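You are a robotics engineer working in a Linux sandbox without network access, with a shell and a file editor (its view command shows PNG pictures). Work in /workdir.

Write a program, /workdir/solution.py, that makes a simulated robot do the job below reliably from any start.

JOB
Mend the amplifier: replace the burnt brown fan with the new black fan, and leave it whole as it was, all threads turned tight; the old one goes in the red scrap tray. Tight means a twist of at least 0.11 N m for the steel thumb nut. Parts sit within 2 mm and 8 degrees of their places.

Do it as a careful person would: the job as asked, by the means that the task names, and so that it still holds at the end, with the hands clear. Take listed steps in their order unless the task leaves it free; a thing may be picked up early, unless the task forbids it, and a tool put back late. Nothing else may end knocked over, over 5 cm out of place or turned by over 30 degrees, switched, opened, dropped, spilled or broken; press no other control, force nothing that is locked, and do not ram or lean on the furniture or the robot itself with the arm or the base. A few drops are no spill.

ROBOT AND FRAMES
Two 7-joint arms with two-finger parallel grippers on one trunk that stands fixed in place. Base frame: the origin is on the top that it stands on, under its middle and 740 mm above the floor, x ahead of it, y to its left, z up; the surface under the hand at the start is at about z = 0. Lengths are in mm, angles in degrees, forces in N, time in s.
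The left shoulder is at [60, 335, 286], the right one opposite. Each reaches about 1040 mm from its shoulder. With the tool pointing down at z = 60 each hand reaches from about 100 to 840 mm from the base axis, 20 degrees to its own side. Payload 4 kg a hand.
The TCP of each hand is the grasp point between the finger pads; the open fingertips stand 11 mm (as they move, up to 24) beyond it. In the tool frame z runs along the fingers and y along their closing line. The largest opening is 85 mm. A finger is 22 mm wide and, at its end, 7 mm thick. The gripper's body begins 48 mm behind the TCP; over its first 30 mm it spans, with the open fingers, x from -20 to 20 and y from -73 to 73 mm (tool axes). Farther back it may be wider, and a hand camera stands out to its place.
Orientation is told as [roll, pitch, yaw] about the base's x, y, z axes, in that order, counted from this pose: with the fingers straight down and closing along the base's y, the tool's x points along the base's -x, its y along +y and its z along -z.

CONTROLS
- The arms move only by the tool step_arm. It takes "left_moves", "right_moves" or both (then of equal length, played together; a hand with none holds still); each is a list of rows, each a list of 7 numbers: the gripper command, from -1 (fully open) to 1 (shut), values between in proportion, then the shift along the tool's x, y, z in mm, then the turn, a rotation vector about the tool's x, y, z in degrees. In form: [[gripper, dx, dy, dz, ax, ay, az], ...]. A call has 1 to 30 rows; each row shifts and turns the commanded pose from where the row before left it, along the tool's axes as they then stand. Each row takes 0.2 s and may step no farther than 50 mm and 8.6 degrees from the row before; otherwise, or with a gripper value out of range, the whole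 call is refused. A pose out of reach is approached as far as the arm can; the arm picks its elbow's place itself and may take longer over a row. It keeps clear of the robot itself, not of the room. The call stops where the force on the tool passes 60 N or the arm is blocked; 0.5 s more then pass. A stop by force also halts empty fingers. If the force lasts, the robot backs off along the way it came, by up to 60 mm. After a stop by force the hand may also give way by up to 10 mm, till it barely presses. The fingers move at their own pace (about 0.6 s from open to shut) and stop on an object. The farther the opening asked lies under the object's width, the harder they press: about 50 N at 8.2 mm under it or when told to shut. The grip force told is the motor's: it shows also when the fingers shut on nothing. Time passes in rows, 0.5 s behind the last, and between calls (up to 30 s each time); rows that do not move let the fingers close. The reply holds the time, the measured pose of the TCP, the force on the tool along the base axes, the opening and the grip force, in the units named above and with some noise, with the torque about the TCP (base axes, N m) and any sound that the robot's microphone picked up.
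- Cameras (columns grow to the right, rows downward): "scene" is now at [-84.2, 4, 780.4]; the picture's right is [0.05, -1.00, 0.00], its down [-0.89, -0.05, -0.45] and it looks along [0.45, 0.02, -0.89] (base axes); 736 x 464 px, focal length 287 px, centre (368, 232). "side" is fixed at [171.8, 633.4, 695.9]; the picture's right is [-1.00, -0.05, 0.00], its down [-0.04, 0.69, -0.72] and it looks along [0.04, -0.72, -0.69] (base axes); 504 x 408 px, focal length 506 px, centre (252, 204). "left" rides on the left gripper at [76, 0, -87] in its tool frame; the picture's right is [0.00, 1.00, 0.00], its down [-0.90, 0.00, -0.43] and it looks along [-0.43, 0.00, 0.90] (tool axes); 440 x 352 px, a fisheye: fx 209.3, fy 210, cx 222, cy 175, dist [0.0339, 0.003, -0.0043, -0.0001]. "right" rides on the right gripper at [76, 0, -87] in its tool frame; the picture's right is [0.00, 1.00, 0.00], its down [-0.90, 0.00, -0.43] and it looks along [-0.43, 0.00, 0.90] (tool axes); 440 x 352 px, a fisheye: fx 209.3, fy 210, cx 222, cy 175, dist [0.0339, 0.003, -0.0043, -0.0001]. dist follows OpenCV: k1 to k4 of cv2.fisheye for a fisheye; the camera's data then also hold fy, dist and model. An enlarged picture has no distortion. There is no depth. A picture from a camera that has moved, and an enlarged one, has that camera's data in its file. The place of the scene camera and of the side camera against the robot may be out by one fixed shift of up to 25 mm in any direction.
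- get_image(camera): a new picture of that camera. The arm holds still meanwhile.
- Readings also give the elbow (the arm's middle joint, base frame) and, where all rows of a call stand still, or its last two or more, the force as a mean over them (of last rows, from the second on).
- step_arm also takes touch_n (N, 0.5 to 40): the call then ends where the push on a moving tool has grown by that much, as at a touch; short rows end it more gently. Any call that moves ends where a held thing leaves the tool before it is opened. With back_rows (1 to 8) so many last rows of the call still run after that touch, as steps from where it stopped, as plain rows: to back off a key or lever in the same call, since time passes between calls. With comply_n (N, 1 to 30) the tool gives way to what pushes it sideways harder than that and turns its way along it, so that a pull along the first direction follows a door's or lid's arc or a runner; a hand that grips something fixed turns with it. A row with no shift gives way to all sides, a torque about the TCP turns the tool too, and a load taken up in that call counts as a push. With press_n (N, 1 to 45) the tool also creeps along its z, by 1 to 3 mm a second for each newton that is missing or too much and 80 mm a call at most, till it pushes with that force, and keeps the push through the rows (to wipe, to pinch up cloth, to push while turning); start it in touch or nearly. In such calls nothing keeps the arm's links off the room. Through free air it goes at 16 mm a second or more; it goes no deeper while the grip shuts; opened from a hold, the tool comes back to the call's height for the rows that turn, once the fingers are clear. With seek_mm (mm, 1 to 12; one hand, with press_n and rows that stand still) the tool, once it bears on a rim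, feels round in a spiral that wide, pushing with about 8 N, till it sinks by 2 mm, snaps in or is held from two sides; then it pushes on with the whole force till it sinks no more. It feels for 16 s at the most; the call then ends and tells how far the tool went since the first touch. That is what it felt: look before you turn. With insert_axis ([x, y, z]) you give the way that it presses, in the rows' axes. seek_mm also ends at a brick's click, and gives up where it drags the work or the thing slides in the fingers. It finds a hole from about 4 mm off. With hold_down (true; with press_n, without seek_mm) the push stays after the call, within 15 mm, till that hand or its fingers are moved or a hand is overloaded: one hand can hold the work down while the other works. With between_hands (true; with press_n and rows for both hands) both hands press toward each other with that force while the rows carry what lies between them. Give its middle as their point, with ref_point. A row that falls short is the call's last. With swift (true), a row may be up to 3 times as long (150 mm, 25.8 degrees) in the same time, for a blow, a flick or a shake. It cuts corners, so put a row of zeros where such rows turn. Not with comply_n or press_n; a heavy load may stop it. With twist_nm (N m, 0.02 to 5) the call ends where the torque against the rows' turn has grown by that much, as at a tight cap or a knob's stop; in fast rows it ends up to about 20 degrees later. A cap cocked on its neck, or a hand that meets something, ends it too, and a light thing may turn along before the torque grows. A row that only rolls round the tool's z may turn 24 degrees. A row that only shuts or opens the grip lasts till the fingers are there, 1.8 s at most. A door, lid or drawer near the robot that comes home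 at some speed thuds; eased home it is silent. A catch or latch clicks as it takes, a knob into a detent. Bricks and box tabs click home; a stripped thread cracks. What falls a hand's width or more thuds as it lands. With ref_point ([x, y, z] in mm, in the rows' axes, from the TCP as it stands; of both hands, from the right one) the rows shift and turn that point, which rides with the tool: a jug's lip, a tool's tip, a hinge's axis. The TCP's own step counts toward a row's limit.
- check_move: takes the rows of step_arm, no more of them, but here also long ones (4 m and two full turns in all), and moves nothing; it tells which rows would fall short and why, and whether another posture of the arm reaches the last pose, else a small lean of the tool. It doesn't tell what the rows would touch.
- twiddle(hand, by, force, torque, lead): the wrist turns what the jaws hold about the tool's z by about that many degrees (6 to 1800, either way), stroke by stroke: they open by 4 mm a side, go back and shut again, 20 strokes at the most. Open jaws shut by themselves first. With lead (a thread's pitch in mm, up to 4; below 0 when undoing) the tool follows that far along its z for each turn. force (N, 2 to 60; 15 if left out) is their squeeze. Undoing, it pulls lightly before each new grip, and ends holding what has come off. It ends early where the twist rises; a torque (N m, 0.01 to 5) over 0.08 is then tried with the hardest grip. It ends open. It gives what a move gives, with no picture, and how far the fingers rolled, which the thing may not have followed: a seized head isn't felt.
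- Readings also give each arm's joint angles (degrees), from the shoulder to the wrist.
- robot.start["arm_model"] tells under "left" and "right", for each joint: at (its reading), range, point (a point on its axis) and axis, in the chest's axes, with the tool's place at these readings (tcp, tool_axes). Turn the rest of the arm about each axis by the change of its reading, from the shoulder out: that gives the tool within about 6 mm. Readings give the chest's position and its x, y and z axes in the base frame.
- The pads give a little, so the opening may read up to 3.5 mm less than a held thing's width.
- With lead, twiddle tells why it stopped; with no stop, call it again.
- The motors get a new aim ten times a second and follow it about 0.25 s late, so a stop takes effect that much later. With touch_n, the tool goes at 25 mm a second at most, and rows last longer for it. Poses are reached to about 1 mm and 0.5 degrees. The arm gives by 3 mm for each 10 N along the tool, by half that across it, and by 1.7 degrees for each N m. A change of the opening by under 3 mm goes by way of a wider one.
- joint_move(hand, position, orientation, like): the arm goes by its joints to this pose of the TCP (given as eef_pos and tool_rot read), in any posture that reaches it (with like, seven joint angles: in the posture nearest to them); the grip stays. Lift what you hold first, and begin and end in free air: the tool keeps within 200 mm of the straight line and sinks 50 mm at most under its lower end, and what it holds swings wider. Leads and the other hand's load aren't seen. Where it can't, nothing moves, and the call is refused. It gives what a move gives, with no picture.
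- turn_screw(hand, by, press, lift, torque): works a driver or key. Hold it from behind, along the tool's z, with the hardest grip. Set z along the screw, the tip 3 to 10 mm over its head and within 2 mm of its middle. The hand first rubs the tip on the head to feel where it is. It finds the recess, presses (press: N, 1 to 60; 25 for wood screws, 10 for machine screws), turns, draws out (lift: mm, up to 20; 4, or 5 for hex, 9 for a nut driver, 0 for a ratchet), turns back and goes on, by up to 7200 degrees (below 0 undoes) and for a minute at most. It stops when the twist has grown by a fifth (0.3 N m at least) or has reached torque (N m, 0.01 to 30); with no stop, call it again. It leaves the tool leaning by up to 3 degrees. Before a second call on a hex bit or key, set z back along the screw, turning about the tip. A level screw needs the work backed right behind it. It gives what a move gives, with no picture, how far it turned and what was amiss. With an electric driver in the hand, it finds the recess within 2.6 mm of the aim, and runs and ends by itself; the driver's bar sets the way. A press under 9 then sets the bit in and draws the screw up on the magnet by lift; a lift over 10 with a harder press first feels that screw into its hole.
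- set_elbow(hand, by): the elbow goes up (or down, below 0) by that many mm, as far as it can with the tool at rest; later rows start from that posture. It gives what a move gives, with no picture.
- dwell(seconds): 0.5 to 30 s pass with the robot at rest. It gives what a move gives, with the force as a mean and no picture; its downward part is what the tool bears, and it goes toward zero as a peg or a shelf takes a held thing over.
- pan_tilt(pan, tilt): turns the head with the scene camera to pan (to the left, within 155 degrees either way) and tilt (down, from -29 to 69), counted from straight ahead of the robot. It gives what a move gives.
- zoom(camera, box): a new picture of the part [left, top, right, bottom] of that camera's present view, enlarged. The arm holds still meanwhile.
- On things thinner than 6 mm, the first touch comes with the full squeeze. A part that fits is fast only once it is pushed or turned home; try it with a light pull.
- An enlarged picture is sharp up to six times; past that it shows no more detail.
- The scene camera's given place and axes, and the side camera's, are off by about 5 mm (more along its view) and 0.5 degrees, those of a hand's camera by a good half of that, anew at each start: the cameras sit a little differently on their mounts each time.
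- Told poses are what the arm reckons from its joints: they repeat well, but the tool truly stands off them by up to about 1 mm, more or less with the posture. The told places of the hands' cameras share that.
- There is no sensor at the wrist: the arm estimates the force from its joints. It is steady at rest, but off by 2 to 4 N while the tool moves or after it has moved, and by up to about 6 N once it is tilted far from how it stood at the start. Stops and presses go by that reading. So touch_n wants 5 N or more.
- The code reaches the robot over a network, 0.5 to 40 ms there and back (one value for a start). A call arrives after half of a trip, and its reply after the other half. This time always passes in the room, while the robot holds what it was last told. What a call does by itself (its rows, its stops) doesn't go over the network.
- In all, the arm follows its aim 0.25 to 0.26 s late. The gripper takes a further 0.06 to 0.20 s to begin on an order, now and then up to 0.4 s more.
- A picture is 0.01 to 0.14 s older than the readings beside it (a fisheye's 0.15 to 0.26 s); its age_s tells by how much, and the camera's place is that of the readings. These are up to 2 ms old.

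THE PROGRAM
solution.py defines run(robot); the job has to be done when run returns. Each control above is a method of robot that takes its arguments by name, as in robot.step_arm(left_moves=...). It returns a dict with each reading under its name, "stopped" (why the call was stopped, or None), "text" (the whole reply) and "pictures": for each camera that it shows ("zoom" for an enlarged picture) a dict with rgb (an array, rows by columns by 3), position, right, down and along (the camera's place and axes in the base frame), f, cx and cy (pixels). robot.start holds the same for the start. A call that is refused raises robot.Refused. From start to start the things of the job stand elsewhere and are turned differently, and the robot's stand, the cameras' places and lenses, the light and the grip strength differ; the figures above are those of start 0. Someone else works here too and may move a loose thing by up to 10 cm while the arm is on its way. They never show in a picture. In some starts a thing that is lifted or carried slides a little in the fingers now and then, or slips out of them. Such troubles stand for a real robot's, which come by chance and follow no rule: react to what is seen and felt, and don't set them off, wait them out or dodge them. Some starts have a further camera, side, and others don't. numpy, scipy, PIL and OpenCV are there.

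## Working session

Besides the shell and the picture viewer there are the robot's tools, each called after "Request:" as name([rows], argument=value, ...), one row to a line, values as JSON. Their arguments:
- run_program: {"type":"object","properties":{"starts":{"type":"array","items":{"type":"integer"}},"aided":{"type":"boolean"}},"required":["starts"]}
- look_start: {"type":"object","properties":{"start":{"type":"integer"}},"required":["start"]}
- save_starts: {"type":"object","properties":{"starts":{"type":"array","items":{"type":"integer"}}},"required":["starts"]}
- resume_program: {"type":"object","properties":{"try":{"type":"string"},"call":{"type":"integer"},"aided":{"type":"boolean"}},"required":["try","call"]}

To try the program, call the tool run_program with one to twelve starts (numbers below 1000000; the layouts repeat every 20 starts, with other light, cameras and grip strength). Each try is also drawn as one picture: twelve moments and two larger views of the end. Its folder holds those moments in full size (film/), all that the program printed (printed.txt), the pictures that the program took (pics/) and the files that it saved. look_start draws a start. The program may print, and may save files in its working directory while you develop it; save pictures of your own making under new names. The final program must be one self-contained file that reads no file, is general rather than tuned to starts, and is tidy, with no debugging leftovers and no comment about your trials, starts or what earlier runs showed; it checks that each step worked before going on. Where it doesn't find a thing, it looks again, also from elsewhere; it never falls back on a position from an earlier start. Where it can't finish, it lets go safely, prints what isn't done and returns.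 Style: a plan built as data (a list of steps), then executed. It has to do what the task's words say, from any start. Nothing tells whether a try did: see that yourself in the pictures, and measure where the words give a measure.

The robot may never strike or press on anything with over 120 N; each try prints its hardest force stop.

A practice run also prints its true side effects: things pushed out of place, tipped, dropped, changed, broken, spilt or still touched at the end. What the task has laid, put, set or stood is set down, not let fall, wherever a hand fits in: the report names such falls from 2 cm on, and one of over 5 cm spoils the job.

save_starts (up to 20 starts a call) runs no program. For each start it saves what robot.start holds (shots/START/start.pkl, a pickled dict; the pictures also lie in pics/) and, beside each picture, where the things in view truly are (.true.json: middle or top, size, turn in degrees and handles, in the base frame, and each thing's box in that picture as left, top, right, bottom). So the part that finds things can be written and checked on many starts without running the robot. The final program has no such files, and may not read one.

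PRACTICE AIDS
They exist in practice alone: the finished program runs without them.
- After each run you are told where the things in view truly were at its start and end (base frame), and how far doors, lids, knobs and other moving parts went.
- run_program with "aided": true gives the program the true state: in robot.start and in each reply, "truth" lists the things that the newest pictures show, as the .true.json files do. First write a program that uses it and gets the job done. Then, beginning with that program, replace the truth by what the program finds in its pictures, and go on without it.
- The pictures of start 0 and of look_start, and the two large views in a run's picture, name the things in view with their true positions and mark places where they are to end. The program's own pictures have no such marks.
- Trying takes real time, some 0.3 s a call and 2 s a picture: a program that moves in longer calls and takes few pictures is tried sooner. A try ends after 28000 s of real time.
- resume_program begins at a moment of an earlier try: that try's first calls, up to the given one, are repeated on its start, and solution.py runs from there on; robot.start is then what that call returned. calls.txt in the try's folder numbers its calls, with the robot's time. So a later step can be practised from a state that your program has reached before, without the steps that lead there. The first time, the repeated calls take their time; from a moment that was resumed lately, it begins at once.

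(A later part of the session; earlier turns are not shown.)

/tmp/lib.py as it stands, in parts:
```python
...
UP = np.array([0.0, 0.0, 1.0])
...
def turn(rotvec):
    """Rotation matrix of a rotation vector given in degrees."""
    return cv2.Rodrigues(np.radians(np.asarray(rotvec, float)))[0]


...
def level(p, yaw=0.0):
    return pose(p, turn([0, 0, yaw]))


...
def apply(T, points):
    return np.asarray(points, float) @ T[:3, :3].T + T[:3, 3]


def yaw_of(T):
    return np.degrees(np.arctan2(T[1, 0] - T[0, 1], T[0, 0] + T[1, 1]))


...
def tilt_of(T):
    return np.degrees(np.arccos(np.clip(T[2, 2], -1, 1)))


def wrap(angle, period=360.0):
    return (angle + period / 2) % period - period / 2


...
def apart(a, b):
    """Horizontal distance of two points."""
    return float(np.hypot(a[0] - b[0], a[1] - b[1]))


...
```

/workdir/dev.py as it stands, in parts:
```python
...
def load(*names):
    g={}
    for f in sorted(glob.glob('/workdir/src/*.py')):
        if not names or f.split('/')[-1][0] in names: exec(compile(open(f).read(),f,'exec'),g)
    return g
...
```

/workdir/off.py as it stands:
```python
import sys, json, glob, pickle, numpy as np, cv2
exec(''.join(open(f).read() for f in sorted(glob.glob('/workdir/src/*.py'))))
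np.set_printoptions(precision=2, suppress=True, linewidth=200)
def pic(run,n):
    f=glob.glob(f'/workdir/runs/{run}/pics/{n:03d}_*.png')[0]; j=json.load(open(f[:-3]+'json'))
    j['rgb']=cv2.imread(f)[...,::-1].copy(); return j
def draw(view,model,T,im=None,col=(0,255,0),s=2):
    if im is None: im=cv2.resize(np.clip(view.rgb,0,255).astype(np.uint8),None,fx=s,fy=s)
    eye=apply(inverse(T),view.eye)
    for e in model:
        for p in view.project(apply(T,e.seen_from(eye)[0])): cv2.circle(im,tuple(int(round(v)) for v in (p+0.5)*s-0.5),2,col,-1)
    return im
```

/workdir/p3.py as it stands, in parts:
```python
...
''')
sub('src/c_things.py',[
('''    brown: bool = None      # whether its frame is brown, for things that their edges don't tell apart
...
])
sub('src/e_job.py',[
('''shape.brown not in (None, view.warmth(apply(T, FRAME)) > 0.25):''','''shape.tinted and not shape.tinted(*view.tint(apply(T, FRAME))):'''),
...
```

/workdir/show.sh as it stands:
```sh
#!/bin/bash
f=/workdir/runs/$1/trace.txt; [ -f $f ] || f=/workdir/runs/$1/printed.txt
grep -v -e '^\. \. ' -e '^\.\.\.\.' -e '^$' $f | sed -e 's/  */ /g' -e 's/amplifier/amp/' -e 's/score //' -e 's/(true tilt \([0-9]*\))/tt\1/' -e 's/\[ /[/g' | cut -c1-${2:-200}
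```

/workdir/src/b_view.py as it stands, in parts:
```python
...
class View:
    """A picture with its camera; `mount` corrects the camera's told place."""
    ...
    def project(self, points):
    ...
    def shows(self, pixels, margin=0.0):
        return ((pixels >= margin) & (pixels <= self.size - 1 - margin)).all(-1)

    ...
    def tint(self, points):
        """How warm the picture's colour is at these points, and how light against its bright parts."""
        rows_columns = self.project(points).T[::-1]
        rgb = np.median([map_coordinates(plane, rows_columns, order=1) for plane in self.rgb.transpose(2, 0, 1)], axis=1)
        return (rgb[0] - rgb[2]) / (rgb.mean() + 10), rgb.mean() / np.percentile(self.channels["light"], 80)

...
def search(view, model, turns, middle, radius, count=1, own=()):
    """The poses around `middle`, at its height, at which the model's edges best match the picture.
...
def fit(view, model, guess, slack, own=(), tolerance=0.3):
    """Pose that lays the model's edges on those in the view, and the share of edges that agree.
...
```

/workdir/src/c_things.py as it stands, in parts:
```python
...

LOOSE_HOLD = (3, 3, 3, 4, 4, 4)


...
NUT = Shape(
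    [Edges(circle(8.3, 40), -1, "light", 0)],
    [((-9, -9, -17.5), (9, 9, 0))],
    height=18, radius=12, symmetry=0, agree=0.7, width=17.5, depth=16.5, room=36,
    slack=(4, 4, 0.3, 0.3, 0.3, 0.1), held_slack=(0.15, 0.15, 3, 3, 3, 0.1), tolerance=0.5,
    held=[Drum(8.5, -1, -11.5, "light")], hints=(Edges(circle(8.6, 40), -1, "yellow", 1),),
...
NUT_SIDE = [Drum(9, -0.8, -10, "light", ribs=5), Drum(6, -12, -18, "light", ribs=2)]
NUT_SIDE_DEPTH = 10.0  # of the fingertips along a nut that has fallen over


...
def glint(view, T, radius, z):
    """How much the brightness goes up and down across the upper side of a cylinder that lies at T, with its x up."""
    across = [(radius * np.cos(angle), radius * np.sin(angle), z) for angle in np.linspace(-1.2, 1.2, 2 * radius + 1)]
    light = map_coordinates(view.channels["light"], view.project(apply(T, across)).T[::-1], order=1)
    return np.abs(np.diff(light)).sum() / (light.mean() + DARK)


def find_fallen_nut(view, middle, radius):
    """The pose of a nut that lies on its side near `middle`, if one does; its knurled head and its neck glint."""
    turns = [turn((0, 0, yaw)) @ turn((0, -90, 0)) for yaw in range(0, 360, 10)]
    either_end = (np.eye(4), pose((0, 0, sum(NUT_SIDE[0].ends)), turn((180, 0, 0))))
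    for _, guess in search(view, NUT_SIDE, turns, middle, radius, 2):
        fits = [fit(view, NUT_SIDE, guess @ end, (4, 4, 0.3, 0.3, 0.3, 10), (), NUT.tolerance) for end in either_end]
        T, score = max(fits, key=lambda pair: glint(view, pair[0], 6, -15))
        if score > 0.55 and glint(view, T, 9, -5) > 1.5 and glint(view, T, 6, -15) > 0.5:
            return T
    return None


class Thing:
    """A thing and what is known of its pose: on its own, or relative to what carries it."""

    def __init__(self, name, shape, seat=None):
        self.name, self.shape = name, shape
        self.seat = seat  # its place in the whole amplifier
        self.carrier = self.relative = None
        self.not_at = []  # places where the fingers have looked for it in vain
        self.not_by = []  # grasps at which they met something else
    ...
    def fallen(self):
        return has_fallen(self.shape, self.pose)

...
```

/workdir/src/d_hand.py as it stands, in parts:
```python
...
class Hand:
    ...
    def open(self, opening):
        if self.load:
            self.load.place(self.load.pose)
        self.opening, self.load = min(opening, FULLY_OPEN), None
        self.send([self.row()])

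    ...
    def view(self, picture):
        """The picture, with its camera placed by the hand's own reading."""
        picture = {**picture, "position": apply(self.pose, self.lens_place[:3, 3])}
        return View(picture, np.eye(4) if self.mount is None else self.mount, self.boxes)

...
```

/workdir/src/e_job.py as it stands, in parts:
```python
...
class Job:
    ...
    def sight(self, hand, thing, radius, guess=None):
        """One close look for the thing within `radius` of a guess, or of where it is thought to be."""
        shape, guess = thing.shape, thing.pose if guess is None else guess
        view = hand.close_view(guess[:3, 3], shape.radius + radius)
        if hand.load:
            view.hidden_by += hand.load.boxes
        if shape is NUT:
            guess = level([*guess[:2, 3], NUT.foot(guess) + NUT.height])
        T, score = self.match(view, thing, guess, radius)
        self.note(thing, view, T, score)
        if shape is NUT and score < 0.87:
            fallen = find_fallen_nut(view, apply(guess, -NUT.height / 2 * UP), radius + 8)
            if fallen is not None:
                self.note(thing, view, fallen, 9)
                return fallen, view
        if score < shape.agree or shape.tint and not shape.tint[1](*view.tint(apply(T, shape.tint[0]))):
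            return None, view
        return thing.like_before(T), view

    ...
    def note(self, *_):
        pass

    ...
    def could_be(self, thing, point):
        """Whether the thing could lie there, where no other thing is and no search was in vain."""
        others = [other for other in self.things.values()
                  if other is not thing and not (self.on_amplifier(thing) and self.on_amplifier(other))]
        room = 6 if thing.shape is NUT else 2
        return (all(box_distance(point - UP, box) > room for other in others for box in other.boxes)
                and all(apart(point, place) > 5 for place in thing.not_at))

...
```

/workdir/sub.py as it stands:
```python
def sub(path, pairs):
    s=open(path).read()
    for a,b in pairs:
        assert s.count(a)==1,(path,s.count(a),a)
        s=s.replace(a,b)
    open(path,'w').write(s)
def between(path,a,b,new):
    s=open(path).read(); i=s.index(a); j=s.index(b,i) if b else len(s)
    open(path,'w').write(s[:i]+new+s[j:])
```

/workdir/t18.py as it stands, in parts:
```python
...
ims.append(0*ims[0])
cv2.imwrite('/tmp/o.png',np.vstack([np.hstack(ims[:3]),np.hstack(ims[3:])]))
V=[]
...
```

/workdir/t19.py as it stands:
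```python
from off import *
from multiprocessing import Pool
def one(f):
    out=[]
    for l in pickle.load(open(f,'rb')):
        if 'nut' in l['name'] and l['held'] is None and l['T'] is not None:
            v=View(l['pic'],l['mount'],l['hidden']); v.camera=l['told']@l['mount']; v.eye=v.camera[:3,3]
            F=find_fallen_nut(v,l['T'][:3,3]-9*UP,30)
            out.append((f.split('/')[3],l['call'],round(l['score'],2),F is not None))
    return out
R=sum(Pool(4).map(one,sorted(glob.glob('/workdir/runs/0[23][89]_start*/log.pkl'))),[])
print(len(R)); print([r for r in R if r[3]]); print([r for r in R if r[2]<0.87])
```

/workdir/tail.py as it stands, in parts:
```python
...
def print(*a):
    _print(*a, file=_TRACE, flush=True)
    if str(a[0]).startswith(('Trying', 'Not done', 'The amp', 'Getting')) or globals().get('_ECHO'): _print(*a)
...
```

```bash
cd /workdir; ./show.sh 041_start8 190 | grep -v elbow | sed -n 9,100p | cut -c1-175
```

```text
Trying TOPPLED -> [258. -20. 15.] yaw -136.0 tilt 72;
 #90 168s first nut 0.00
 #96 171s first nut 0.57 at [261.5 -19.49 25.01] yaw 0.0 tilt 0.0 ERR [3.5 0.51 1.01] yaw -44.0 tt72
 #99 172s first nut 0.60 at [262.07 -19.38 25.01] yaw 0.0 tilt 0.0 ERR [4.07 0.62 1.01] yaw -44.0 tt72
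 #105 175s first nut 0.60 at [261.26 -18.64 25.01] yaw -0.0 tilt 0.0 ERR [3.26 1.36 1.01] yaw -44.0 tt72
 #108 177s first nut 0.57 at [296.73 74.48 25.01] yaw -0.0 tilt 0.0 ERR [-13.27 -15.52 -65.99] yaw 1.0 tt0
 #111 178s first nut 0.68 at [261.68 -18.57 25.01] yaw -0.0 tilt 0.0 ERR [3.68 1.43 1.01] yaw -44.0 tt72
 #120 184s first nut 0.28 at [259.63 -19.78 25.01] yaw 0.0 tilt 0.0 ERR [1.63 0.22 1.01] yaw -44.0 tt72
 #123 186s first nut 0.00
 #129 189s first nut 0.53 at [260.26 -20.12 25.01] yaw -0.0 tilt 0.0 ERR [2.26 -0.12 1.01] yaw -44.0 tt72
 #130 189s check_move: right hand would fall short: row 5, 6 (row 5: the arm would meet the robot's body; short by 115.0 mm and 20.0 degrees; no clear posture reaches the last
 #131 189s check_move: right hand would fall short: row 5, 6 (row 5: the arm would meet the robot's body; short by 117.0 mm and 20.0 degrees; no clear posture reaches the last
 #132 189s check_move: right hand would fall short: row 5, 6 (row 5: the arm would meet the robot's body; short by 134.0 mm and 22.0 degrees; no clear posture reaches the last
 #133 189s check_move: right hand would fall short: row 5, 6 (row 5: the arm would meet the robot's body; short by 110.0 mm and 18.0 degrees; no clear posture reaches the last
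 #136 191s first nut 0.00
 #145 216s amp 0.90 at [329.13 70.39 47.08] yaw -0.6 tilt 0.7 ERR [0.14 1.38 2.08] yaw 0.4 tt0
 #147 218s guard 0.97 at [328.66 70.56 74.3 ] yaw -0.7 tilt 0.1 ERR [-0.35 1.56 1.3 ] yaw 0.3 tt0
 #150 223s guard 0.99 at [330.28 69.83 74.21] yaw -0.6 tilt 0.2 ERR [1.28 0.84 1.21] yaw 0.4 tt0
 #153 228s guard 0.99 at [329.87 68.24 74.78] yaw -0.6 tilt 0.3 ERR [0.89 -0.76 1.78] yaw 0.4 tt0
 #156 232s guard 0.97 at [328.32 68.74 74.18] yaw -0.6 tilt 0.1 ERR [-0.68 -0.26 1.18] yaw 0.4 tt0
 #159 237s first nut 0.30 at [209. -224.98 25.01] yaw 0.0 tilt 0.0 ERR [-49. -204.98 1.01] yaw -44.0 tt72
 #162 238s first nut 0.33 at [206.54 -226.37 25.01] yaw 0.0 tilt 0.0 ERR [-51.46 -206.37 1.01] yaw -44.0 tt72
 #165 240s first nut 0.57 at [257.95 -22.92 25.01] yaw 0.0 tilt 0.0 ERR [-0.05 -2.92 1.01] yaw -44.0 tt72
 #171 244s first nut 0.70 at [256.72 -22.17 25.01] yaw 0.0 tilt 0.0 ERR [-1.28 -2.17 1.01] yaw -44.0 tt72
 located [256.72 -22.17 25.01] [-0. -0. 1.] [258. -20. 15.] yaw -136.0 tilt 72;
Trying _get first nut : the fingers closed to 22 mm on what should be the first nut | truth [257. -24. 15.] yaw -142.0 tilt 74;
 #190 265s first nut 0.57 at [233.08 128.26 25.01] yaw -0.0 tilt 0.0 ERR [-76.92 38.26 -65.99] yaw 1.0 tt0
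 #193 267s first nut 0.53 at [258.49 -31.62 25.01] yaw 0.0 tilt 0.0 ERR [1.49 -7.63 1.01] yaw -38.0 tt72
 #193 267s first nut 9.00 at [252.9 -16.66 16. ] yaw -59.7 tilt 90.0 ERR [0.44 -0.43 1.01] yaw -7.7 tt72
 #196 269s first nut 0.57 at [258.23 -30.82 25. ] yaw 0.0 tilt 0.0 ERR [1.23 -6.82 1. ] yaw -38.0 tt72
 #202 272s first nut 0.65 at [243.76 133.21 25.01] yaw -0.0 tilt 0.0 ERR [-66.24 43.21 -65.99] yaw 1.0 tt0
 #208 276s first nut 0.57 at [258.76 -29.73 25.01] yaw 0.0 tilt 0.0 ERR [1.76 -5.73 1.01] yaw -38.0 tt72
 #208 276s first nut 9.00 at [253.02 -16.48 16. ] yaw -57.7 tilt 90.0 ERR [0.83 -0.09 1. ] yaw -5.7 tt72
 located [253.02 -16.48 16. ] [-0.53 0.85 0. ] [257. -24. 15.] yaw -142.0 tilt 72;
 #221 292s first nut HELD 0.75 at [253.37 -16.35 112.36] yaw -58.0 tilt 88.6 inhand [9.94 -0.09 -16.56] [-0.23 88.7 ] ERR [1.2 -0.94 0.14] yaw -5.0 tt74
Trying _get first nut : the first nut has to stand in the open first | truth [371. -43. 15.] yaw -61.0 tilt 72;
 #238 311s first nut 0.42 at [370.68 -46.88 24.45] yaw 0.0 tilt 0.0 ERR [-0.32 -3.88 0.45] yaw -29.0 tt72
 #238 311s first nut 9.00 at [364.57 -46.8 15.45] yaw 20.2 tilt 90.0 ERR [2.01 -0.7 0.45] yaw -8.8 tt72
 located [364.57 -46.8 15.45] [-0.94 -0.34 0. ] [371. -43. 15.] yaw -61.0 tilt 72;
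 #252 331s first nut HELD 0.89 at [355.1 -49.71 109.53] yaw 20.5 tilt 53.7 inhand [-5.85 0.31 -19.87] [0.56 -53.72] ERR [1.87 1.89 -2.79] yaw -8.5 tt37
Trying _get first nut : the first nut has to stand in the open first | truth [259. -27. 16.] yaw 112.0 tilt 0;
 #270 354s first nut 0.95 at [259.09 -27.9 22.26] yaw -0.0 tilt 0.0 ERR [0.09 -0.9 -2.74] yaw -22.0 tt0
 located [259.09 -27.9 22.26] [0. 0. 1.] [259. -27. 16.] yaw 112.0 tilt 0;
 #286 373s first nut HELD 0.84 at [258.92 -27.83 121.31] yaw -170.3 tilt 0.7 inhand [0.08 0. -7.99] [0.2 0.64] ERR [-0.07 0.06 -0.69] yaw -12.3 tt0
Trying RECOVERED
 #288 373s check_move: left hand would fall short: row 5, 6 (row 5: joint 6 at its end (1 is at the shoulder); short by 9.0 mm and 4.0 degrees; another posture of the arm reac
 #289 373s check_move: left hand would fall short: row 5, 6 (row 5: joint 6 at its end (1 is at the shoulder); short by 20.0 mm and 6.0 degrees; no clear posture reaches the l
 #290 373s check_move: left hand would fall short: row 5, 6 (row 5: joint 6 at its end (1 is at the shoulder); short by 20.0 mm and 5.0 degrees; no clear posture reaches the l
 #291 373s check_move: left hand would fall short: row 5, 6 (row 5: joint 6 at its end (1 is at the shoulder); short by 17.0 mm and 4.0 degrees; no clear posture reaches the l
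 #292 373s check_move: left hand would fall short: row 5, 6 (row 5: joint 6 at its end (1 is at the shoulder); short by 15.0 mm and 4.0 degrees; another posture of the arm rea
 #293 373s check_move: left hand would fall short: row 5, 6 (row 5: joint 6 at its end (1 is at the shoulder); short by 28.0 mm and 7.0 degrees; no clear posture reaches the l
 #294 373s check_move: left hand would fall short: row 5, 6 (row 5: joint 6 at its end (1 is at the shoulder); short by 26.0 mm and 7.0 degrees; no clear posture reaches the l
 #295 373s check_move: left hand would fall short: row 5, 6 (row 5: joint 6 at its end (1 is at the shoulder); short by 34.0 mm and 9.0 degrees; no clear posture reaches the l
 #296 373s check_move: left hand would fall short: row 5, 6 (row 5: joint 6 at its end (1 is at the shoulder); short by 32.0 mm and 8.0 degrees; no clear posture reaches the l
 #297 373s check_move: left hand would fall short: row 5, 6 (row 5: joint 6 at its end (1 is at the shoulder); short by 21.0 mm and 5.0 degrees; no clear posture reaches the l
 #298 373s check_move: left hand would fall short: row 5, 6 (row 5: joint 6 at its end (1 is at the shoulder); short by 22.0 mm and 5.0 degrees; no clear posture reaches the l
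 #299 373s check_move: left hand would fall short: row 5, 6 (row 5: joint 6 at its end (1 is at the shoulder); short by 36.0 mm and 8.0 degrees; no clear posture reaches the l
 #300 373s check_move: left hand would fall short: row 5, 6 (row 5: joint 6 at its end (1 is at the shoulder); short by 33.0 mm and 7.0 degrees; no clear posture reaches the l
 #301 373s check_move: left hand would fall short: row 5, 6 (row 5: joint 6 at its end (1 is at the shoulder); short by 39.0 mm and 9.0 degrees; no clear posture reaches the l
 #302 373s check_move: left hand would fall short: row 5, 6 (row 5: joint 6 at its end (1 is at the shoulder); short by 37.0 mm and 9.0 degrees; no clear posture reaches the l
 #303 373s check_move: left hand would fall short: row 5, 6 (row 5: joint 6 at its end (1 is at the shoulder); short by 41.0 mm and 10.0 degrees; no clear posture reaches the 
 #304 373s check_move: left hand would fall short: row 5, 6 (row 5: joint 6 at its end (1 is at the shoulder); short by 38.0 mm and 9.0 degrees; no clear posture reaches the l
 #305 373s check_move: left hand would fall short: row 5, 6 (row 5: joint 6 at its end (1 is at the shoulder); short by 46.0 mm and 10.0 degrees; no clear posture reaches the 
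 #306 373s check_move: left hand would fall short: row 5, 6 (row 5: joint 6 at its end (1 is at the shoulder); short by 44.0 mm and 10.0 degrees; no clear posture reaches the 
Trying TOPPLED -> [218. -56. 15.] yaw -166.0 tilt 70;
 #324 396s first nut 0.53 at [225.14 -70.14 30.88] yaw -0.0 tilt 0.0 ERR [7.14 -14.14 6.88] yaw -14.0 tt70
 #330 399s first nut 0.57 at [217.4 -54.23 25.01] yaw -0.0 tilt 0.0 ERR [-0.6 1.77 1.01] yaw -14.0 tt70
 #333 400s first nut 0.47 at [225.44 -67.29 25.01] yaw 0.0 tilt 0.0 ERR [7.44 -11.29 1.01] yaw -14.0 tt70
 #336 402s first nut 0.38 at [179.48 -163.43 25.01] yaw -0.0 tilt 0.0 ERR [-38.52 -107.44 1.01] yaw -14.0 tt70
 #342 405s first nut 0.55 at [225.65 -67.42 25.01] yaw 0.0 tilt 0.0 ERR [7.65 -11.42 1.01] yaw -14.0 tt70
 #345 407s first nut 0.60 at [227.58 -66.73 25.01] yaw 0.0 tilt 0.0 ERR [9.58 -10.73 1.01] yaw -14.0 tt70
 #351 410s first nut 0.53 at [218.64 -53.28 25.01] yaw -0.0 tilt 0.0 ERR [0.64 2.72 1.01] yaw -14.0 tt70
 #357 414s first nut 0.53 at [217.09 -53.79 25.01] yaw 0.0 tilt 0.0 ERR [-0.91 2.21 1.01] yaw -14.0 tt70
 #360 416s first nut 0.00
 #361 416s check_move: left hand would fall short: row 5, 6 (row 5: the arm would meet the robot's body; short by 100.0 mm and 11.0 degrees; no clear posture reaches the last 
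 #362 416s check_move: left hand would fall short: row 5, 6 (row 5: the arm would meet the robot's body; short by 100.0 mm and 11.0 degrees; no clear posture reaches the last 
 #363 416s check_move: left hand would fall short: row 5, 6 (row 5: the arm would meet the robot's body; short by 140.0 mm and 9.0 degrees; no clear posture reaches the last p
 #364 416s check_move: left hand would fall short: row 5, 6 (row 5: the arm would meet the robot's body; short by 132.0 mm and 14.0 degrees; no clear posture reaches the last 
 #367 418s first nut 0.53 at [217.09 -54.38 25.01] yaw -0.0 tilt 0.0 ERR [-0.91 1.62 1.01] yaw -14.0 tt70
 #373 421s first nut 0.50 at [216.4 -55.07 25.01] yaw -0.0 tilt 0.0 ERR [-1.6 0.93 1.01] yaw -14.0 tt70
 #376 423s first nut 0.33 at [197.06 -236.72 25.01] yaw 0.0 tilt 0.0 ERR [-20.94 -180.72 1.01] yaw -14.0 tt70
 #379 425s first nut 0.47 at [175.58 -153.54 25.01] yaw 0.0 tilt 0.0 ERR [-42.42 -97.54 1.01] yaw -14.0 tt70
 #385 427s first nut 0.30 at [197.16 -236.14 25.01] yaw 0.0 tilt 0.0 ERR [-20.84 -180.14 1.01] yaw -14.0 tt70
 #388 429s first nut 0.33 at [180.97 -163.98 25.01] yaw 0.0 tilt 0.0 ERR [-37.03 -107.98 1.01] yaw -14.0 tt70
 #394 433s first nut 0.62 at [226.35 -67.57 25.01] yaw -0.0 tilt 0.0 ERR [8.35 -11.57 1.01] yaw -14.0 tt70
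 #397 434s first nut 0.38 at [277.15 -178.64 25.01] yaw -0.0 tilt 0.0 ERR [59.15 -122.64 1.01] yaw -14.0 tt70
 #400 436s first nut 0.00
Trying TURNED -> the first nut wasn't found [218. -56. 15.] yaw -166.0 tilt 70;
 #406 440s first nut 0.57 at [223.71 -67.85 25.5 ] yaw 0.0 tilt 0.0 ERR [5.71 -11.85 1.5 ] yaw -14.0 tt70
 #412 442s first nut 0.57 at [217.25 -53.97 25.01] yaw 0.0 tilt 0.0 ERR [-0.75 2.03 1.01] yaw -14.0 tt70
 #415 444s first nut 0.55 at [225.36 -67.71 25.01] yaw 0.0 tilt 0.0 ERR [7.36 -11.71 1.01] yaw -14.0 tt70
 #421 447s first nut 0.55 at [225.43 -67.07 25.01] yaw -0.0 tilt 0.0 ERR [7.43 -11.07 1.01] yaw -14.0 tt70
```

```bash
cd /workdir; ./show.sh 041_start15 230 | sed -n 9,200p | grep -B9 "didn't get where"; for s in 3 8 15; do grep -h elbow runs/041_start$s/trace.txt | sed -e 's/.*elbow \[\([^]]*\)\].*/\1/' | awk '{print $3}' | sort -n | head -1; done; grep -h "leant\|blocked" runs/041_*/trace.txt | cut -c1-200
```

```text
 #97 170s first nut 0.50 at [331.78 139.97 25.51] yaw 0.0 tilt 0.0 ERR [10.78 -5.03 0.51] yaw 10.0 tt90
 #99 right elbow [354 -175 544] joints [29 53 -60 85 47 70 -36] tcp [317 118 130] rot [0 0 -119]
 #100 171s first nut 0.53 at [332.38 140. 25.51] yaw -0.0 tilt 0.0 ERR [11.38 -5. 0.51] yaw 10.0 tt90
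 #102 right elbow [334 -32 402] joints [49 75 -52 15 50 96 -6] tcp [483 241 129] rot [0 0 -126]
 #105 right elbow [364 -122 490] joints [36 62 -56 59 48 80 -26] tcp [403 187 130] rot [0 0 -123]
 #106 175s first nut 0.62 at [412.84 193.95 25.51] yaw -0.0 tilt 0.0 ERR [91.84 48.95 0.51] yaw 10.0 tt90
 #108 right elbow [268 16 404] joints [60 74 -52 15 49 96 -7] tcp [359 314 130] rot [0 0 -115]
 #110 right elbow [238 33 404] joints [65 74 -50 1 49 105 0] tcp [358 312 180] rot [0 0 -114]
 #110 179s step_arm: right hand out of reach, approached as far as the arm can: row 3 (row 3: joint 4 at its end (1 is at the shoulder); short by 26.0 mm and 0.0 degrees)
Trying _get first nut : the right hand didn't get where it should | truth [321. 145. 16.] yaw -100.0 tilt 90;
set_elbow:
set_elbow:
set_elbow:
```

```bash
cd /workdir; cat > /tmp/p.py <<'E'
from sub import *
between('src/c_things.py','def find_fallen_nut','class Thing:','''def find_fallen_nut(view, ground, radius):
    """The pose of a nut that lies near that point of the ground, if one does; its knurled head and its neck glint."""
    fits = []
    for tilt, height in NUT_RESTS:
        turns = [turn((0, 0, yaw)) @ turn((0, -tilt, 0)) for yaw in range(0, 360, 10)]
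        for _, guess in search(view, NUT_SIDE, turns, ground + height * UP, radius, 2):
            head = apply(guess, -5.4 * UP)
            ends = [fit(view, NUT_SIDE, level(head, yaw) @ level(-head) @ guess, (4, 4, 0.3, 0.3, 0.3, 10), (), NUT.tolerance)
                    for yaw in (0, 180)]
            fits.append(max(ends, key=lambda pair: glint(view, pair[0], 6, -15)))
    fits = [(T, score) for T, score in fits if score > 0.55 and glint(view, T, 9, -5) > 1.5 and glint(view, T, 6, -15) > 0.5]
    return max(fits, key=lambda pair: pair[1])[0] if fits else None


''')
sub('src/c_things.py',[('''NUT_SIDE_DEPTH = 10.0  # of the fingertips along a nut that has fallen over
''','''NUT_RESTS = ((90, 9.0), (71, 11.7))  # a fallen nut's tilt, and the height of its frame: on its head, on head and neck
NUT_SIDE_DEPTH = 10.0                # of the fingertips along a fallen nut
''')])
sub('src/e_job.py',[('apply(guess, -NUT.height / 2 * UP)','apply(guess, -NUT.height * UP)')])
E
PYTHONPATH=. python3 /tmp/p.py; cat > t20.py <<'E'
from off import *
from multiprocessing import Pool
turns72=None
def one(f):
    out=[]; done=set()
    for l in pickle.load(open(f,'rb')):
        t=l.get('truth')
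        if 'nut' in l['name'] and l['held'] is None and t and t['tilt']>45 and l['call'] not in done:
            done.add(l['call'])
            v=View(l['pic'],l['mount'],l['hidden']); v.camera=l['told']@l['mount']; v.eye=v.camera[:3,3]
            c=np.array(t['centre'],float)
            if not v.shows(v.project(c),60): continue
            ray=v.camera[:3,:3]@np.r_[(v.size/2-v.centre)/v.focal,1]; mid=v.eye+ray*(16-v.eye[2])/ray[2]; mid[2]=7
            if apart(mid,c)>22: continue
            F=find_fallen_nut(v,mid,30)
            im=draw(v,NUT_SIDE if F is not None else [],F if F is not None else np.eye(4),s=0.9); p=(v.project(c)*0.9).astype(int); im=np.pad(im,((75,75),(75,75),(0,0)))[p[1]:p[1]+150,p[0]:p[0]+150].copy()
            cv2.putText(im,'%d t%d'%(l['call'],t['tilt']),(2,12),0,0.45,(255,255,0))
            out.append((f.split('/')[3][9:],l['call'],t['tilt'],None if F is None else (round(apart(apply(F,(0,0,-9)),c),1),round(tilt_of(F)),round(float(wrap(yaw_of(F)-t['yaw']-90,180)))),im))
    return out
R=sum(Pool(2).map(one,sorted(glob.glob('/workdir/runs/041_start*/log.pkl'))),[])
for r in R: print(r[:4],end=' ')
ims=[r[4] for r in R][:48]; ims+=[0*ims[0]]*(-len(ims)%8)
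cv2.imwrite('/tmp/o.png',np.vstack([np.hstack(ims[i:i+8]) for i in range(0,len(ims),8)])[...,::-1])
E
time python3 t20.py
```

```text
('15', 97, 90, (3.5, 90, -3)) ('15', 100, 90, (1.7, 90, 1)) ('15', 122, 90, (0.3, 90, 0)) ('15', 125, 90, (0.8, 90, -5)) ('15', 194, 90, (0.7, 90, 3)) ('15', 200, 90, (1.9, 90, 4)) ('15', 203, 90, (2.4, 90, -1)) ('15', 238, 90, None) ('15', 241, 90, None) ('15', 260, 90, (0.5, 90, -1)) ('15', 263, 90, None) ('15', 316, 90, None) ('15', 319, 90, (0.6, 90, 0)) ('15', 349, 90, (0.3, 90, 0)) ('15', 427, 90, (2.4, 90, -1)) ('15', 430, 90, (1.7, 90, 0)) ('15', 509, 90, (1.9, 90, -1)) ('15', 512, 90, (3.9, 90, -4)) ('15', 542, 90, (0.8, 90, 0)) ('3', 97, 72, (0.6, 71, -4)) ('3', 100, 72, (0.2, 71, -4)) ('8', 96, 72, None) ('8', 99, 72, None) ('8', 105, 72, None) ('8', 111, 72, None) ('8', 120, 72, None) ('8', 129, 72, None) ('8', 165, 72, None) ('8', 171, 72, None) ('8', 193, 72, None) ('8', 196, 72, None) ('8', 208, 72, None) ('8', 238, 72, (0.5, 71, -3)) ('8', 324, 70, None) ('8', 330, 70, None) ('8', 333, 70, None) ('8', 342, 70, None) ('8', 345, 70, None) ('8', 351, 70, None) ('8', 357, 70, None) ('8', 367, 70, None) ('8', 373, 70, None) ('8', 412, 70, None) ('8', 415, 70, None) ('8', 421, 70, None) ('8', 430, 70, None) ('8', 443, 70, None) ('8', 456, 70, None) ('8', 459, 70, None) ('8', 474, 70, None) ('8', 477, 70, (0.6, 71, 0)) ('8', 489, 70, None) ('8', 495, 70, None) ('8', 527, 90, (0.3, 90, 1)) ('8', 556, 90, (2.5, 90, -1)) 
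real	0m15.019s
user	0m21.780s
sys	0m0.329s
```

View /tmp/o.png

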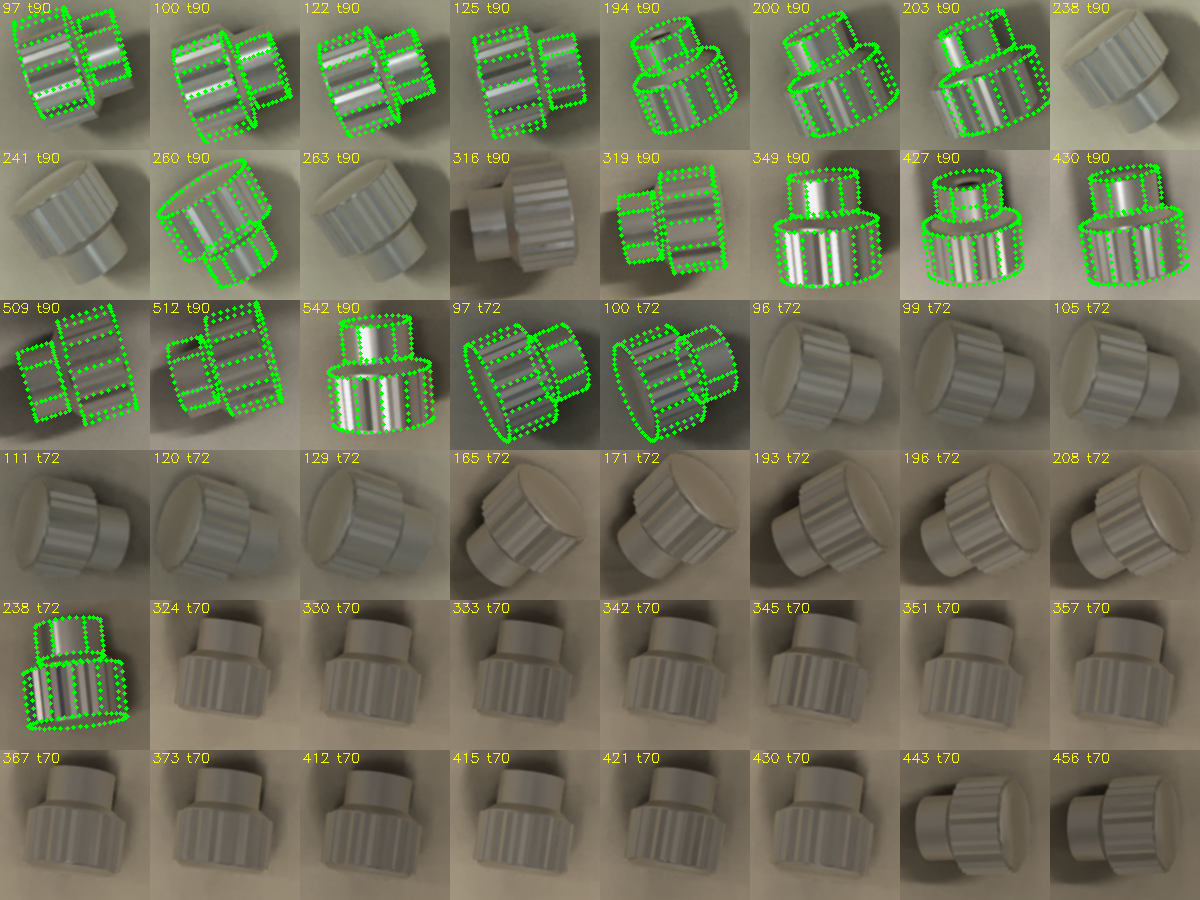

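```bash
cd /workdir; cat > t21.py <<'E'
from off import *
from multiprocessing import Pool
def allfits(view, ground, radius):
    fits = []
    for tilt, height in NUT_RESTS:
        turns = [turn((0, 0, yaw)) @ turn((0, -tilt, 0)) for yaw in range(0, 360, 10)]
        for m, guess in search(view, NUT_SIDE, turns, ground + height * UP, radius, 2):
            head = apply(guess, -5.4 * UP)
            for yaw in (0,180):
                T,s=fit(view, NUT_SIDE, level(head, yaw) @ level(-head) @ guess, (4, 4, 0.3, 0.3, 0.3, 10), (), NUT.tolerance)
                fits.append((T,s,glint(view,T,9,-5),glint(view,T,6,-15),m,yaw,view.tint(apply(T,NUT.tint[0]))))
    return fits
def one(f):
    out=[]; done=set()
    for l in pickle.load(open(f,'rb')):
        if 'nut' in l['name'] and l['held'] is None and l['call'] not in done:
            done.add(l['call']); t=l.get('truth')
            v=View(l['pic'],l['mount'],l['hidden']); v.camera=l['told']@l['mount']; v.eye=v.camera[:3,3]
            ray=v.camera[:3,:3]@np.r_[(v.size/2-v.centre)/v.focal,1]; mid=v.eye+ray*(16-v.eye[2])/ray[2]; mid[2]=7
            out.append(dict(run=f.split('/')[3],call=l['call'],truth=t,mid=mid,up=l['score'],fits=allfits(v,mid,30)))
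    return out
R=sum(Pool(2).map(one,sorted(glob.glob('/workdir/runs/041_start*/log.pkl')+glob.glob('/workdir/runs/028_start6[0-5]/log.pkl'))),[])
pickle.dump(R,open('/tmp/fits.pkl','wb'))
E
time python3 t21.py; cat > t22.py <<'E'
from off import *
R=pickle.load(open('/tmp/fits.pkl','rb'))
def good(T,t): return apart(apply(T,(0,0,-9)),t['centre'])<4 and abs(wrap(yaw_of(T)-t['yaw']-90,180))<15
pos=[r for r in R if r['truth'] and r['truth']['tilt']>45 and apart(r['mid'],r['truth']['centre'])<22]
neg=[r for r in R if not r['truth'] or r['truth']['tilt']<45 or apart(r['mid'],r['truth']['centre'])>50]
print(len(pos),len(neg))
for r in pos[::2]:
    f=sorted(r['fits'],key=lambda f:-f[1])[:3]
    print(r['run'][9:],r['call'],r['truth']['tilt'],' | '.join('%s t%d s%.2f h%.2f n%.2f m%.2f %s'%('G' if good(x[0],r['truth']) else '-',tilt_of(x[0]),x[1],x[2],x[3],x[4],'F' if x[5] else '') for x in f))
N=np.array([[x[1],x[2],x[3],x[4],x[6][0],x[6][1],r['up']] for r in neg for x in r['fits'] if x[1]>0.6 and r['up']<0.87])
print(len(N)); print(N[np.argsort(-N[:,0])][:25])
E
python3 t22.py
```

```text
55 126
15 97 90 G t89 s0.56 h3.23 n1.64 m0.26  | - t71 s0.41 h3.36 n1.82 m0.21  | - t89 s0.38 h3.32 n0.08 m0.26 F
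15 122 90 G t89 s0.69 h3.94 n1.44 m0.24  | G t71 s0.52 h3.27 n1.45 m0.21  | - t89 s0.45 h3.14 n0.09 m0.24 F
15 194 90 G t90 s0.64 h1.82 n0.85 m0.18  | - t89 s0.53 h1.81 n0.08 m0.18 F | - t89 s0.46 h0.21 n0.38 m0.20 
15 203 90 G t89 s0.67 h3.25 n2.00 m0.25  | G t71 s0.61 h3.37 n1.99 m0.23  | - t90 s0.54 h2.70 n0.12 m0.25 F
15 241 90 G t89 s0.75 h0.92 n0.53 m0.25  | - t90 s0.54 h0.93 n0.16 m0.25 F | G t70 s0.52 h0.95 n0.52 m0.21 
15 263 90 G t89 s0.78 h0.81 n0.37 m0.26  | - t90 s0.58 h0.80 n0.18 m0.26 F | - t70 s0.39 h1.29 n0.25 m0.21 F
15 319 90 G t89 s0.72 h1.73 n0.80 m0.23  | - t89 s0.50 h1.47 n0.15 m0.23 F | - t71 s0.49 h1.58 n0.54 m0.24 
15 427 90 G t89 s0.65 h2.78 n1.27 m0.31  | G t71 s0.62 h2.67 n0.53 m0.25  | - t89 s0.55 h2.83 n1.94 m0.26 
15 509 90 G t90 s0.74 h1.72 n0.94 m0.26  | - t71 s0.48 h2.07 n0.41 m0.18 F | - t70 s0.46 h2.02 n0.19 m0.18 
15 542 90 G t89 s0.80 h4.81 n2.10 m0.29  | - t90 s0.57 h5.02 n0.09 m0.29 F | G t70 s0.54 h4.98 n2.05 m0.29 
3 100 72 G t70 s0.77 h2.94 n0.81 m0.23  | G t90 s0.64 h2.54 n0.74 m0.24  | - t89 s0.50 h2.91 n0.18 m0.24 F
8 99 72 G t70 s0.45 h1.10 n0.38 m0.24 F | - t70 s0.44 h1.06 n0.23 m0.24  | G t89 s0.42 h1.12 n0.61 m0.16 
8 111 72 G t89 s0.43 h1.20 n0.48 m0.20  | - t70 s0.43 h1.07 n0.33 m0.26  | G t71 s0.39 h1.60 n0.14 m0.26 F
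8 129 72 G t71 s0.54 h1.02 n0.28 m0.18  | - t70 s0.37 h0.73 n0.07 m0.18 F | - t90 s0.27 h0.38 n0.55 m0.13 
8 171 72 G t89 s0.52 h1.70 n0.44 m0.18  | - t70 s0.52 h1.56 n0.29 m0.27  | G t71 s0.48 h2.39 n0.39 m0.27 F
8 196 72 - t71 s0.58 h1.14 n0.28 m0.29  | G t89 s0.49 h1.82 n0.59 m0.22  | G t71 s0.44 h2.61 n0.34 m0.29 F
8 238 72 G t71 s0.84 h4.77 n1.71 m0.32  | G t89 s0.64 h4.41 n1.80 m0.26  | - t90 s0.53 h4.67 n0.13 m0.26 F
8 330 70 G t70 s0.77 h1.08 n0.34 m0.30  | G t89 s0.49 h1.04 n0.38 m0.24  | - t90 s0.42 h1.10 n0.09 m0.24 F
8 342 70 G t70 s0.76 h1.43 n0.40 m0.31  | G t89 s0.58 h1.00 n0.43 m0.22  | - t90 s0.42 h1.06 n0.07 m0.22 F
8 351 70 G t71 s0.64 h0.97 n0.55 m0.27  | G t89 s0.53 h1.11 n0.37 m0.21  | - t90 s0.42 h0.93 n0.07 m0.21 F
8 367 70 G t70 s0.84 h0.95 n0.31 m0.29  | G t89 s0.54 h0.78 n0.34 m0.23  | - t90 s0.39 h0.80 n0.62 m0.17 
8 412 70 G t70 s0.78 h1.06 n0.34 m0.31  | G t89 s0.56 h0.92 n0.40 m0.22  | - t90 s0.43 h1.42 n0.89 m0.19 
8 421 70 G t70 s0.75 h1.48 n0.41 m0.29  | G t90 s0.55 h1.11 n0.43 m0.22  | - t89 s0.43 h1.08 n0.10 m0.22 F
8 443 70 G t70 s0.72 h1.25 n0.57 m0.25  | - t71 s0.50 h1.32 n0.68 m0.16  | G t90 s0.48 h0.85 n0.14 m0.19 F
8 459 70 G t70 s0.74 h1.45 n0.59 m0.25  | G t89 s0.48 h1.13 n1.20 m0.24  | - t90 s0.41 h0.97 n0.13 m0.24 F
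8 477 70 G t70 s0.72 h1.69 n0.52 m0.26  | - t70 s0.50 h1.45 n1.43 m0.17  | G t89 s0.44 h1.63 n1.19 m0.23 
8 495 70 G t70 s0.75 h1.41 n0.55 m0.23  | G t90 s0.53 h1.34 n0.55 m0.21  | G t90 s0.46 h0.99 n0.15 m0.21 F
8 556 90 G t89 s0.59 h4.77 n2.40 m0.28  | - t90 s0.53 h5.42 n0.07 m0.28 F | - t71 s0.49 h0.59 n0.25 m0.25 
6
[[ 0.69  2.52  2.06  0.26 -0.05  0.97  0.57]
 [ 0.66  2.55  2.13  0.25 -0.05  1.01  0.65]
 [ 0.65  2.56  2.12  0.26 -0.05  1.01  0.5 ]
 [ 0.64  2.37  2.01  0.24 -0.04  0.96  0.53]
 [ 0.63  2.45  2.14  0.26 -0.05  0.99  0.6 ]
 [ 0.6   2.11  0.9   0.29 -0.07  0.09  0.62]]
real	0m37.553s
user	1m6.053s
sys	0m0.367s
```

```bash
cd /workdir; cat > /tmp/p.py <<'E'
from sub import *
between('src/c_things.py','def find_fallen_nut','class Thing:','''def find_fallen_nut(view, ground, radius):
    """The pose of a nut that lies near that point of the ground, if one does; its knurled head and its neck glint."""
    fits, head_box = [], [(np.eye(4), (-6.3, -6.3, -10), (6.3, 6.3, -1))]
    for tilt, height in NUT_RESTS:
        turns = [turn((0, 0, yaw)) @ turn((0, -tilt, 0)) for yaw in range(0, 360, 10)]
        for (_, guess), yaw in product(search(view, NUT_SIDE, turns, ground + height * UP, radius, 2, head_box), (0, 180)):
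            head = apply(guess, -5.4 * UP)
            T, score = fit(view, NUT_SIDE, level(head, yaw) @ level(-head) @ guess, FALLEN_SLACK, head_box, NUT.tolerance)
            neck = glint(view, T, 6, -15)
            if score > 0.58 and neck > 0.25 and glint(view, T, 9, -5) > 0.75:
                fits.append((score + 0.1 * min(neck, 1), T))
    return max(fits, key=lambda pair: pair[0])[1] if fits else None


''')
sub('src/c_things.py',[('''LOOSE_HOLD = (3, 3, 3, 4, 4, 4)
''','''LOOSE_HOLD, FALLEN_SLACK = (3, 3, 3, 4, 4, 4), (4, 4, 0.3, 0.3, 0.3, 10)
''')])
sub('src/e_job.py',[('''            if fallen is not None:
                self.note(thing, view, fallen, 9)
                return fallen, view
        if score < shape.agree or''','''            if fallen is not None and self.could_be(thing, fallen[:3, 3]):
                T, score = fallen, shape.agree
                self.note(thing, view, fallen, 9)
        if score < shape.agree or''')])
E
PYTHONPATH=. python3 /tmp/p.py; python3 t20.py; echo; sed -i 's/out.append((f.split/out.append((f.split/' t19.py; python3 - <<'E'
s=open('/workdir/t19.py').read().replace("l['T'][:3,3]-9*UP","l['T'][:3,3]-18*UP"); open('/workdir/t19.py','w').write(s)
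E
python3 t19.py
```

```text
('15', 97, 90, None) ('15', 100, 90, (1.7, 90, 1)) ('15', 122, 90, (0.3, 90, 0)) ('15', 125, 90, (0.8, 90, -5)) ('15', 194, 90, None) ('15', 200, 90, (1.9, 90, 4)) ('15', 203, 90, (2.4, 90, -1)) ('15', 238, 90, (0.3, 90, -1)) ('15', 241, 90, (0.3, 90, -1)) ('15', 260, 90, (0.5, 90, -1)) ('15', 263, 90, (0.5, 90, -1)) ('15', 316, 90, (2.7, 90, 0)) ('15', 319, 90, (0.6, 90, 0)) ('15', 349, 90, (0.3, 90, 0)) ('15', 427, 90, (2.4, 90, -1)) ('15', 430, 90, (1.7, 90, 0)) ('15', 509, 90, (1.9, 90, -1)) ('15', 512, 90, (3.9, 90, -4)) ('15', 542, 90, (0.8, 90, 0)) ('3', 97, 72, (0.6, 71, -7)) ('3', 100, 72, (0.2, 71, -4)) ('8', 96, 72, (0.7, 71, -4)) ('8', 99, 72, (0.7, 71, -4)) ('8', 105, 72, None) ('8', 111, 72, None) ('8', 120, 72, (1.3, 71, 4)) ('8', 129, 72, (1.2, 71, -3)) ('8', 165, 72, None) ('8', 171, 72, None) ('8', 193, 72, (0.2, 90, -8)) ('8', 196, 72, None) ('8', 208, 72, (0.8, 71, -2)) ('8', 238, 72, (0.5, 71, -3)) ('8', 324, 70, (1.6, 71, 0)) ('8', 330, 70, (0.8, 71, 0)) ('8', 333, 70, (0.8, 71, 0)) ('8', 342, 70, (0.9, 71, 0)) ('8', 345, 70, (3.8, 71, 5)) ('8', 351, 70, (3.2, 71, 3)) ('8', 357, 70, (0.4, 71, 0)) ('8', 367, 70, (0.8, 71, 0)) ('8', 373, 70, (1.0, 71, 0)) ('8', 412, 70, (0.5, 71, 0)) ('8', 415, 70, (0.7, 71, 0)) ('8', 421, 70, (0.8, 71, 0)) ('8', 430, 70, (0.6, 71, -1)) ('8', 443, 70, (0.7, 71, -1)) ('8', 456, 70, (0.7, 71, -1)) ('8', 459, 70, (0.4, 71, -1)) ('8', 474, 70, (0.7, 71, -1)) ('8', 477, 70, (0.6, 71, 0)) ('8', 489, 70, (0.4, 71, -1)) ('8', 495, 70, (0.4, 71, -1)) ('8', 527, 90, (0.3, 90, 1)) ('8', 556, 90, (2.5, 90, -1)) 
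102
[('028_start64', 85, 0.95, True), ('028_start64', 145, 0.95, True), ('029_start81', 349, 1.0, True), ('039_start95', 85, 0.97, True)]
[('028_start62', 84, 0.85, False), ('028_start65', 346, 0.85, False), ('028_start68', 148, 0.85, False), ('029_start76', 145, 0.85, False), ('029_start82', 84, 0.85, False)]
```

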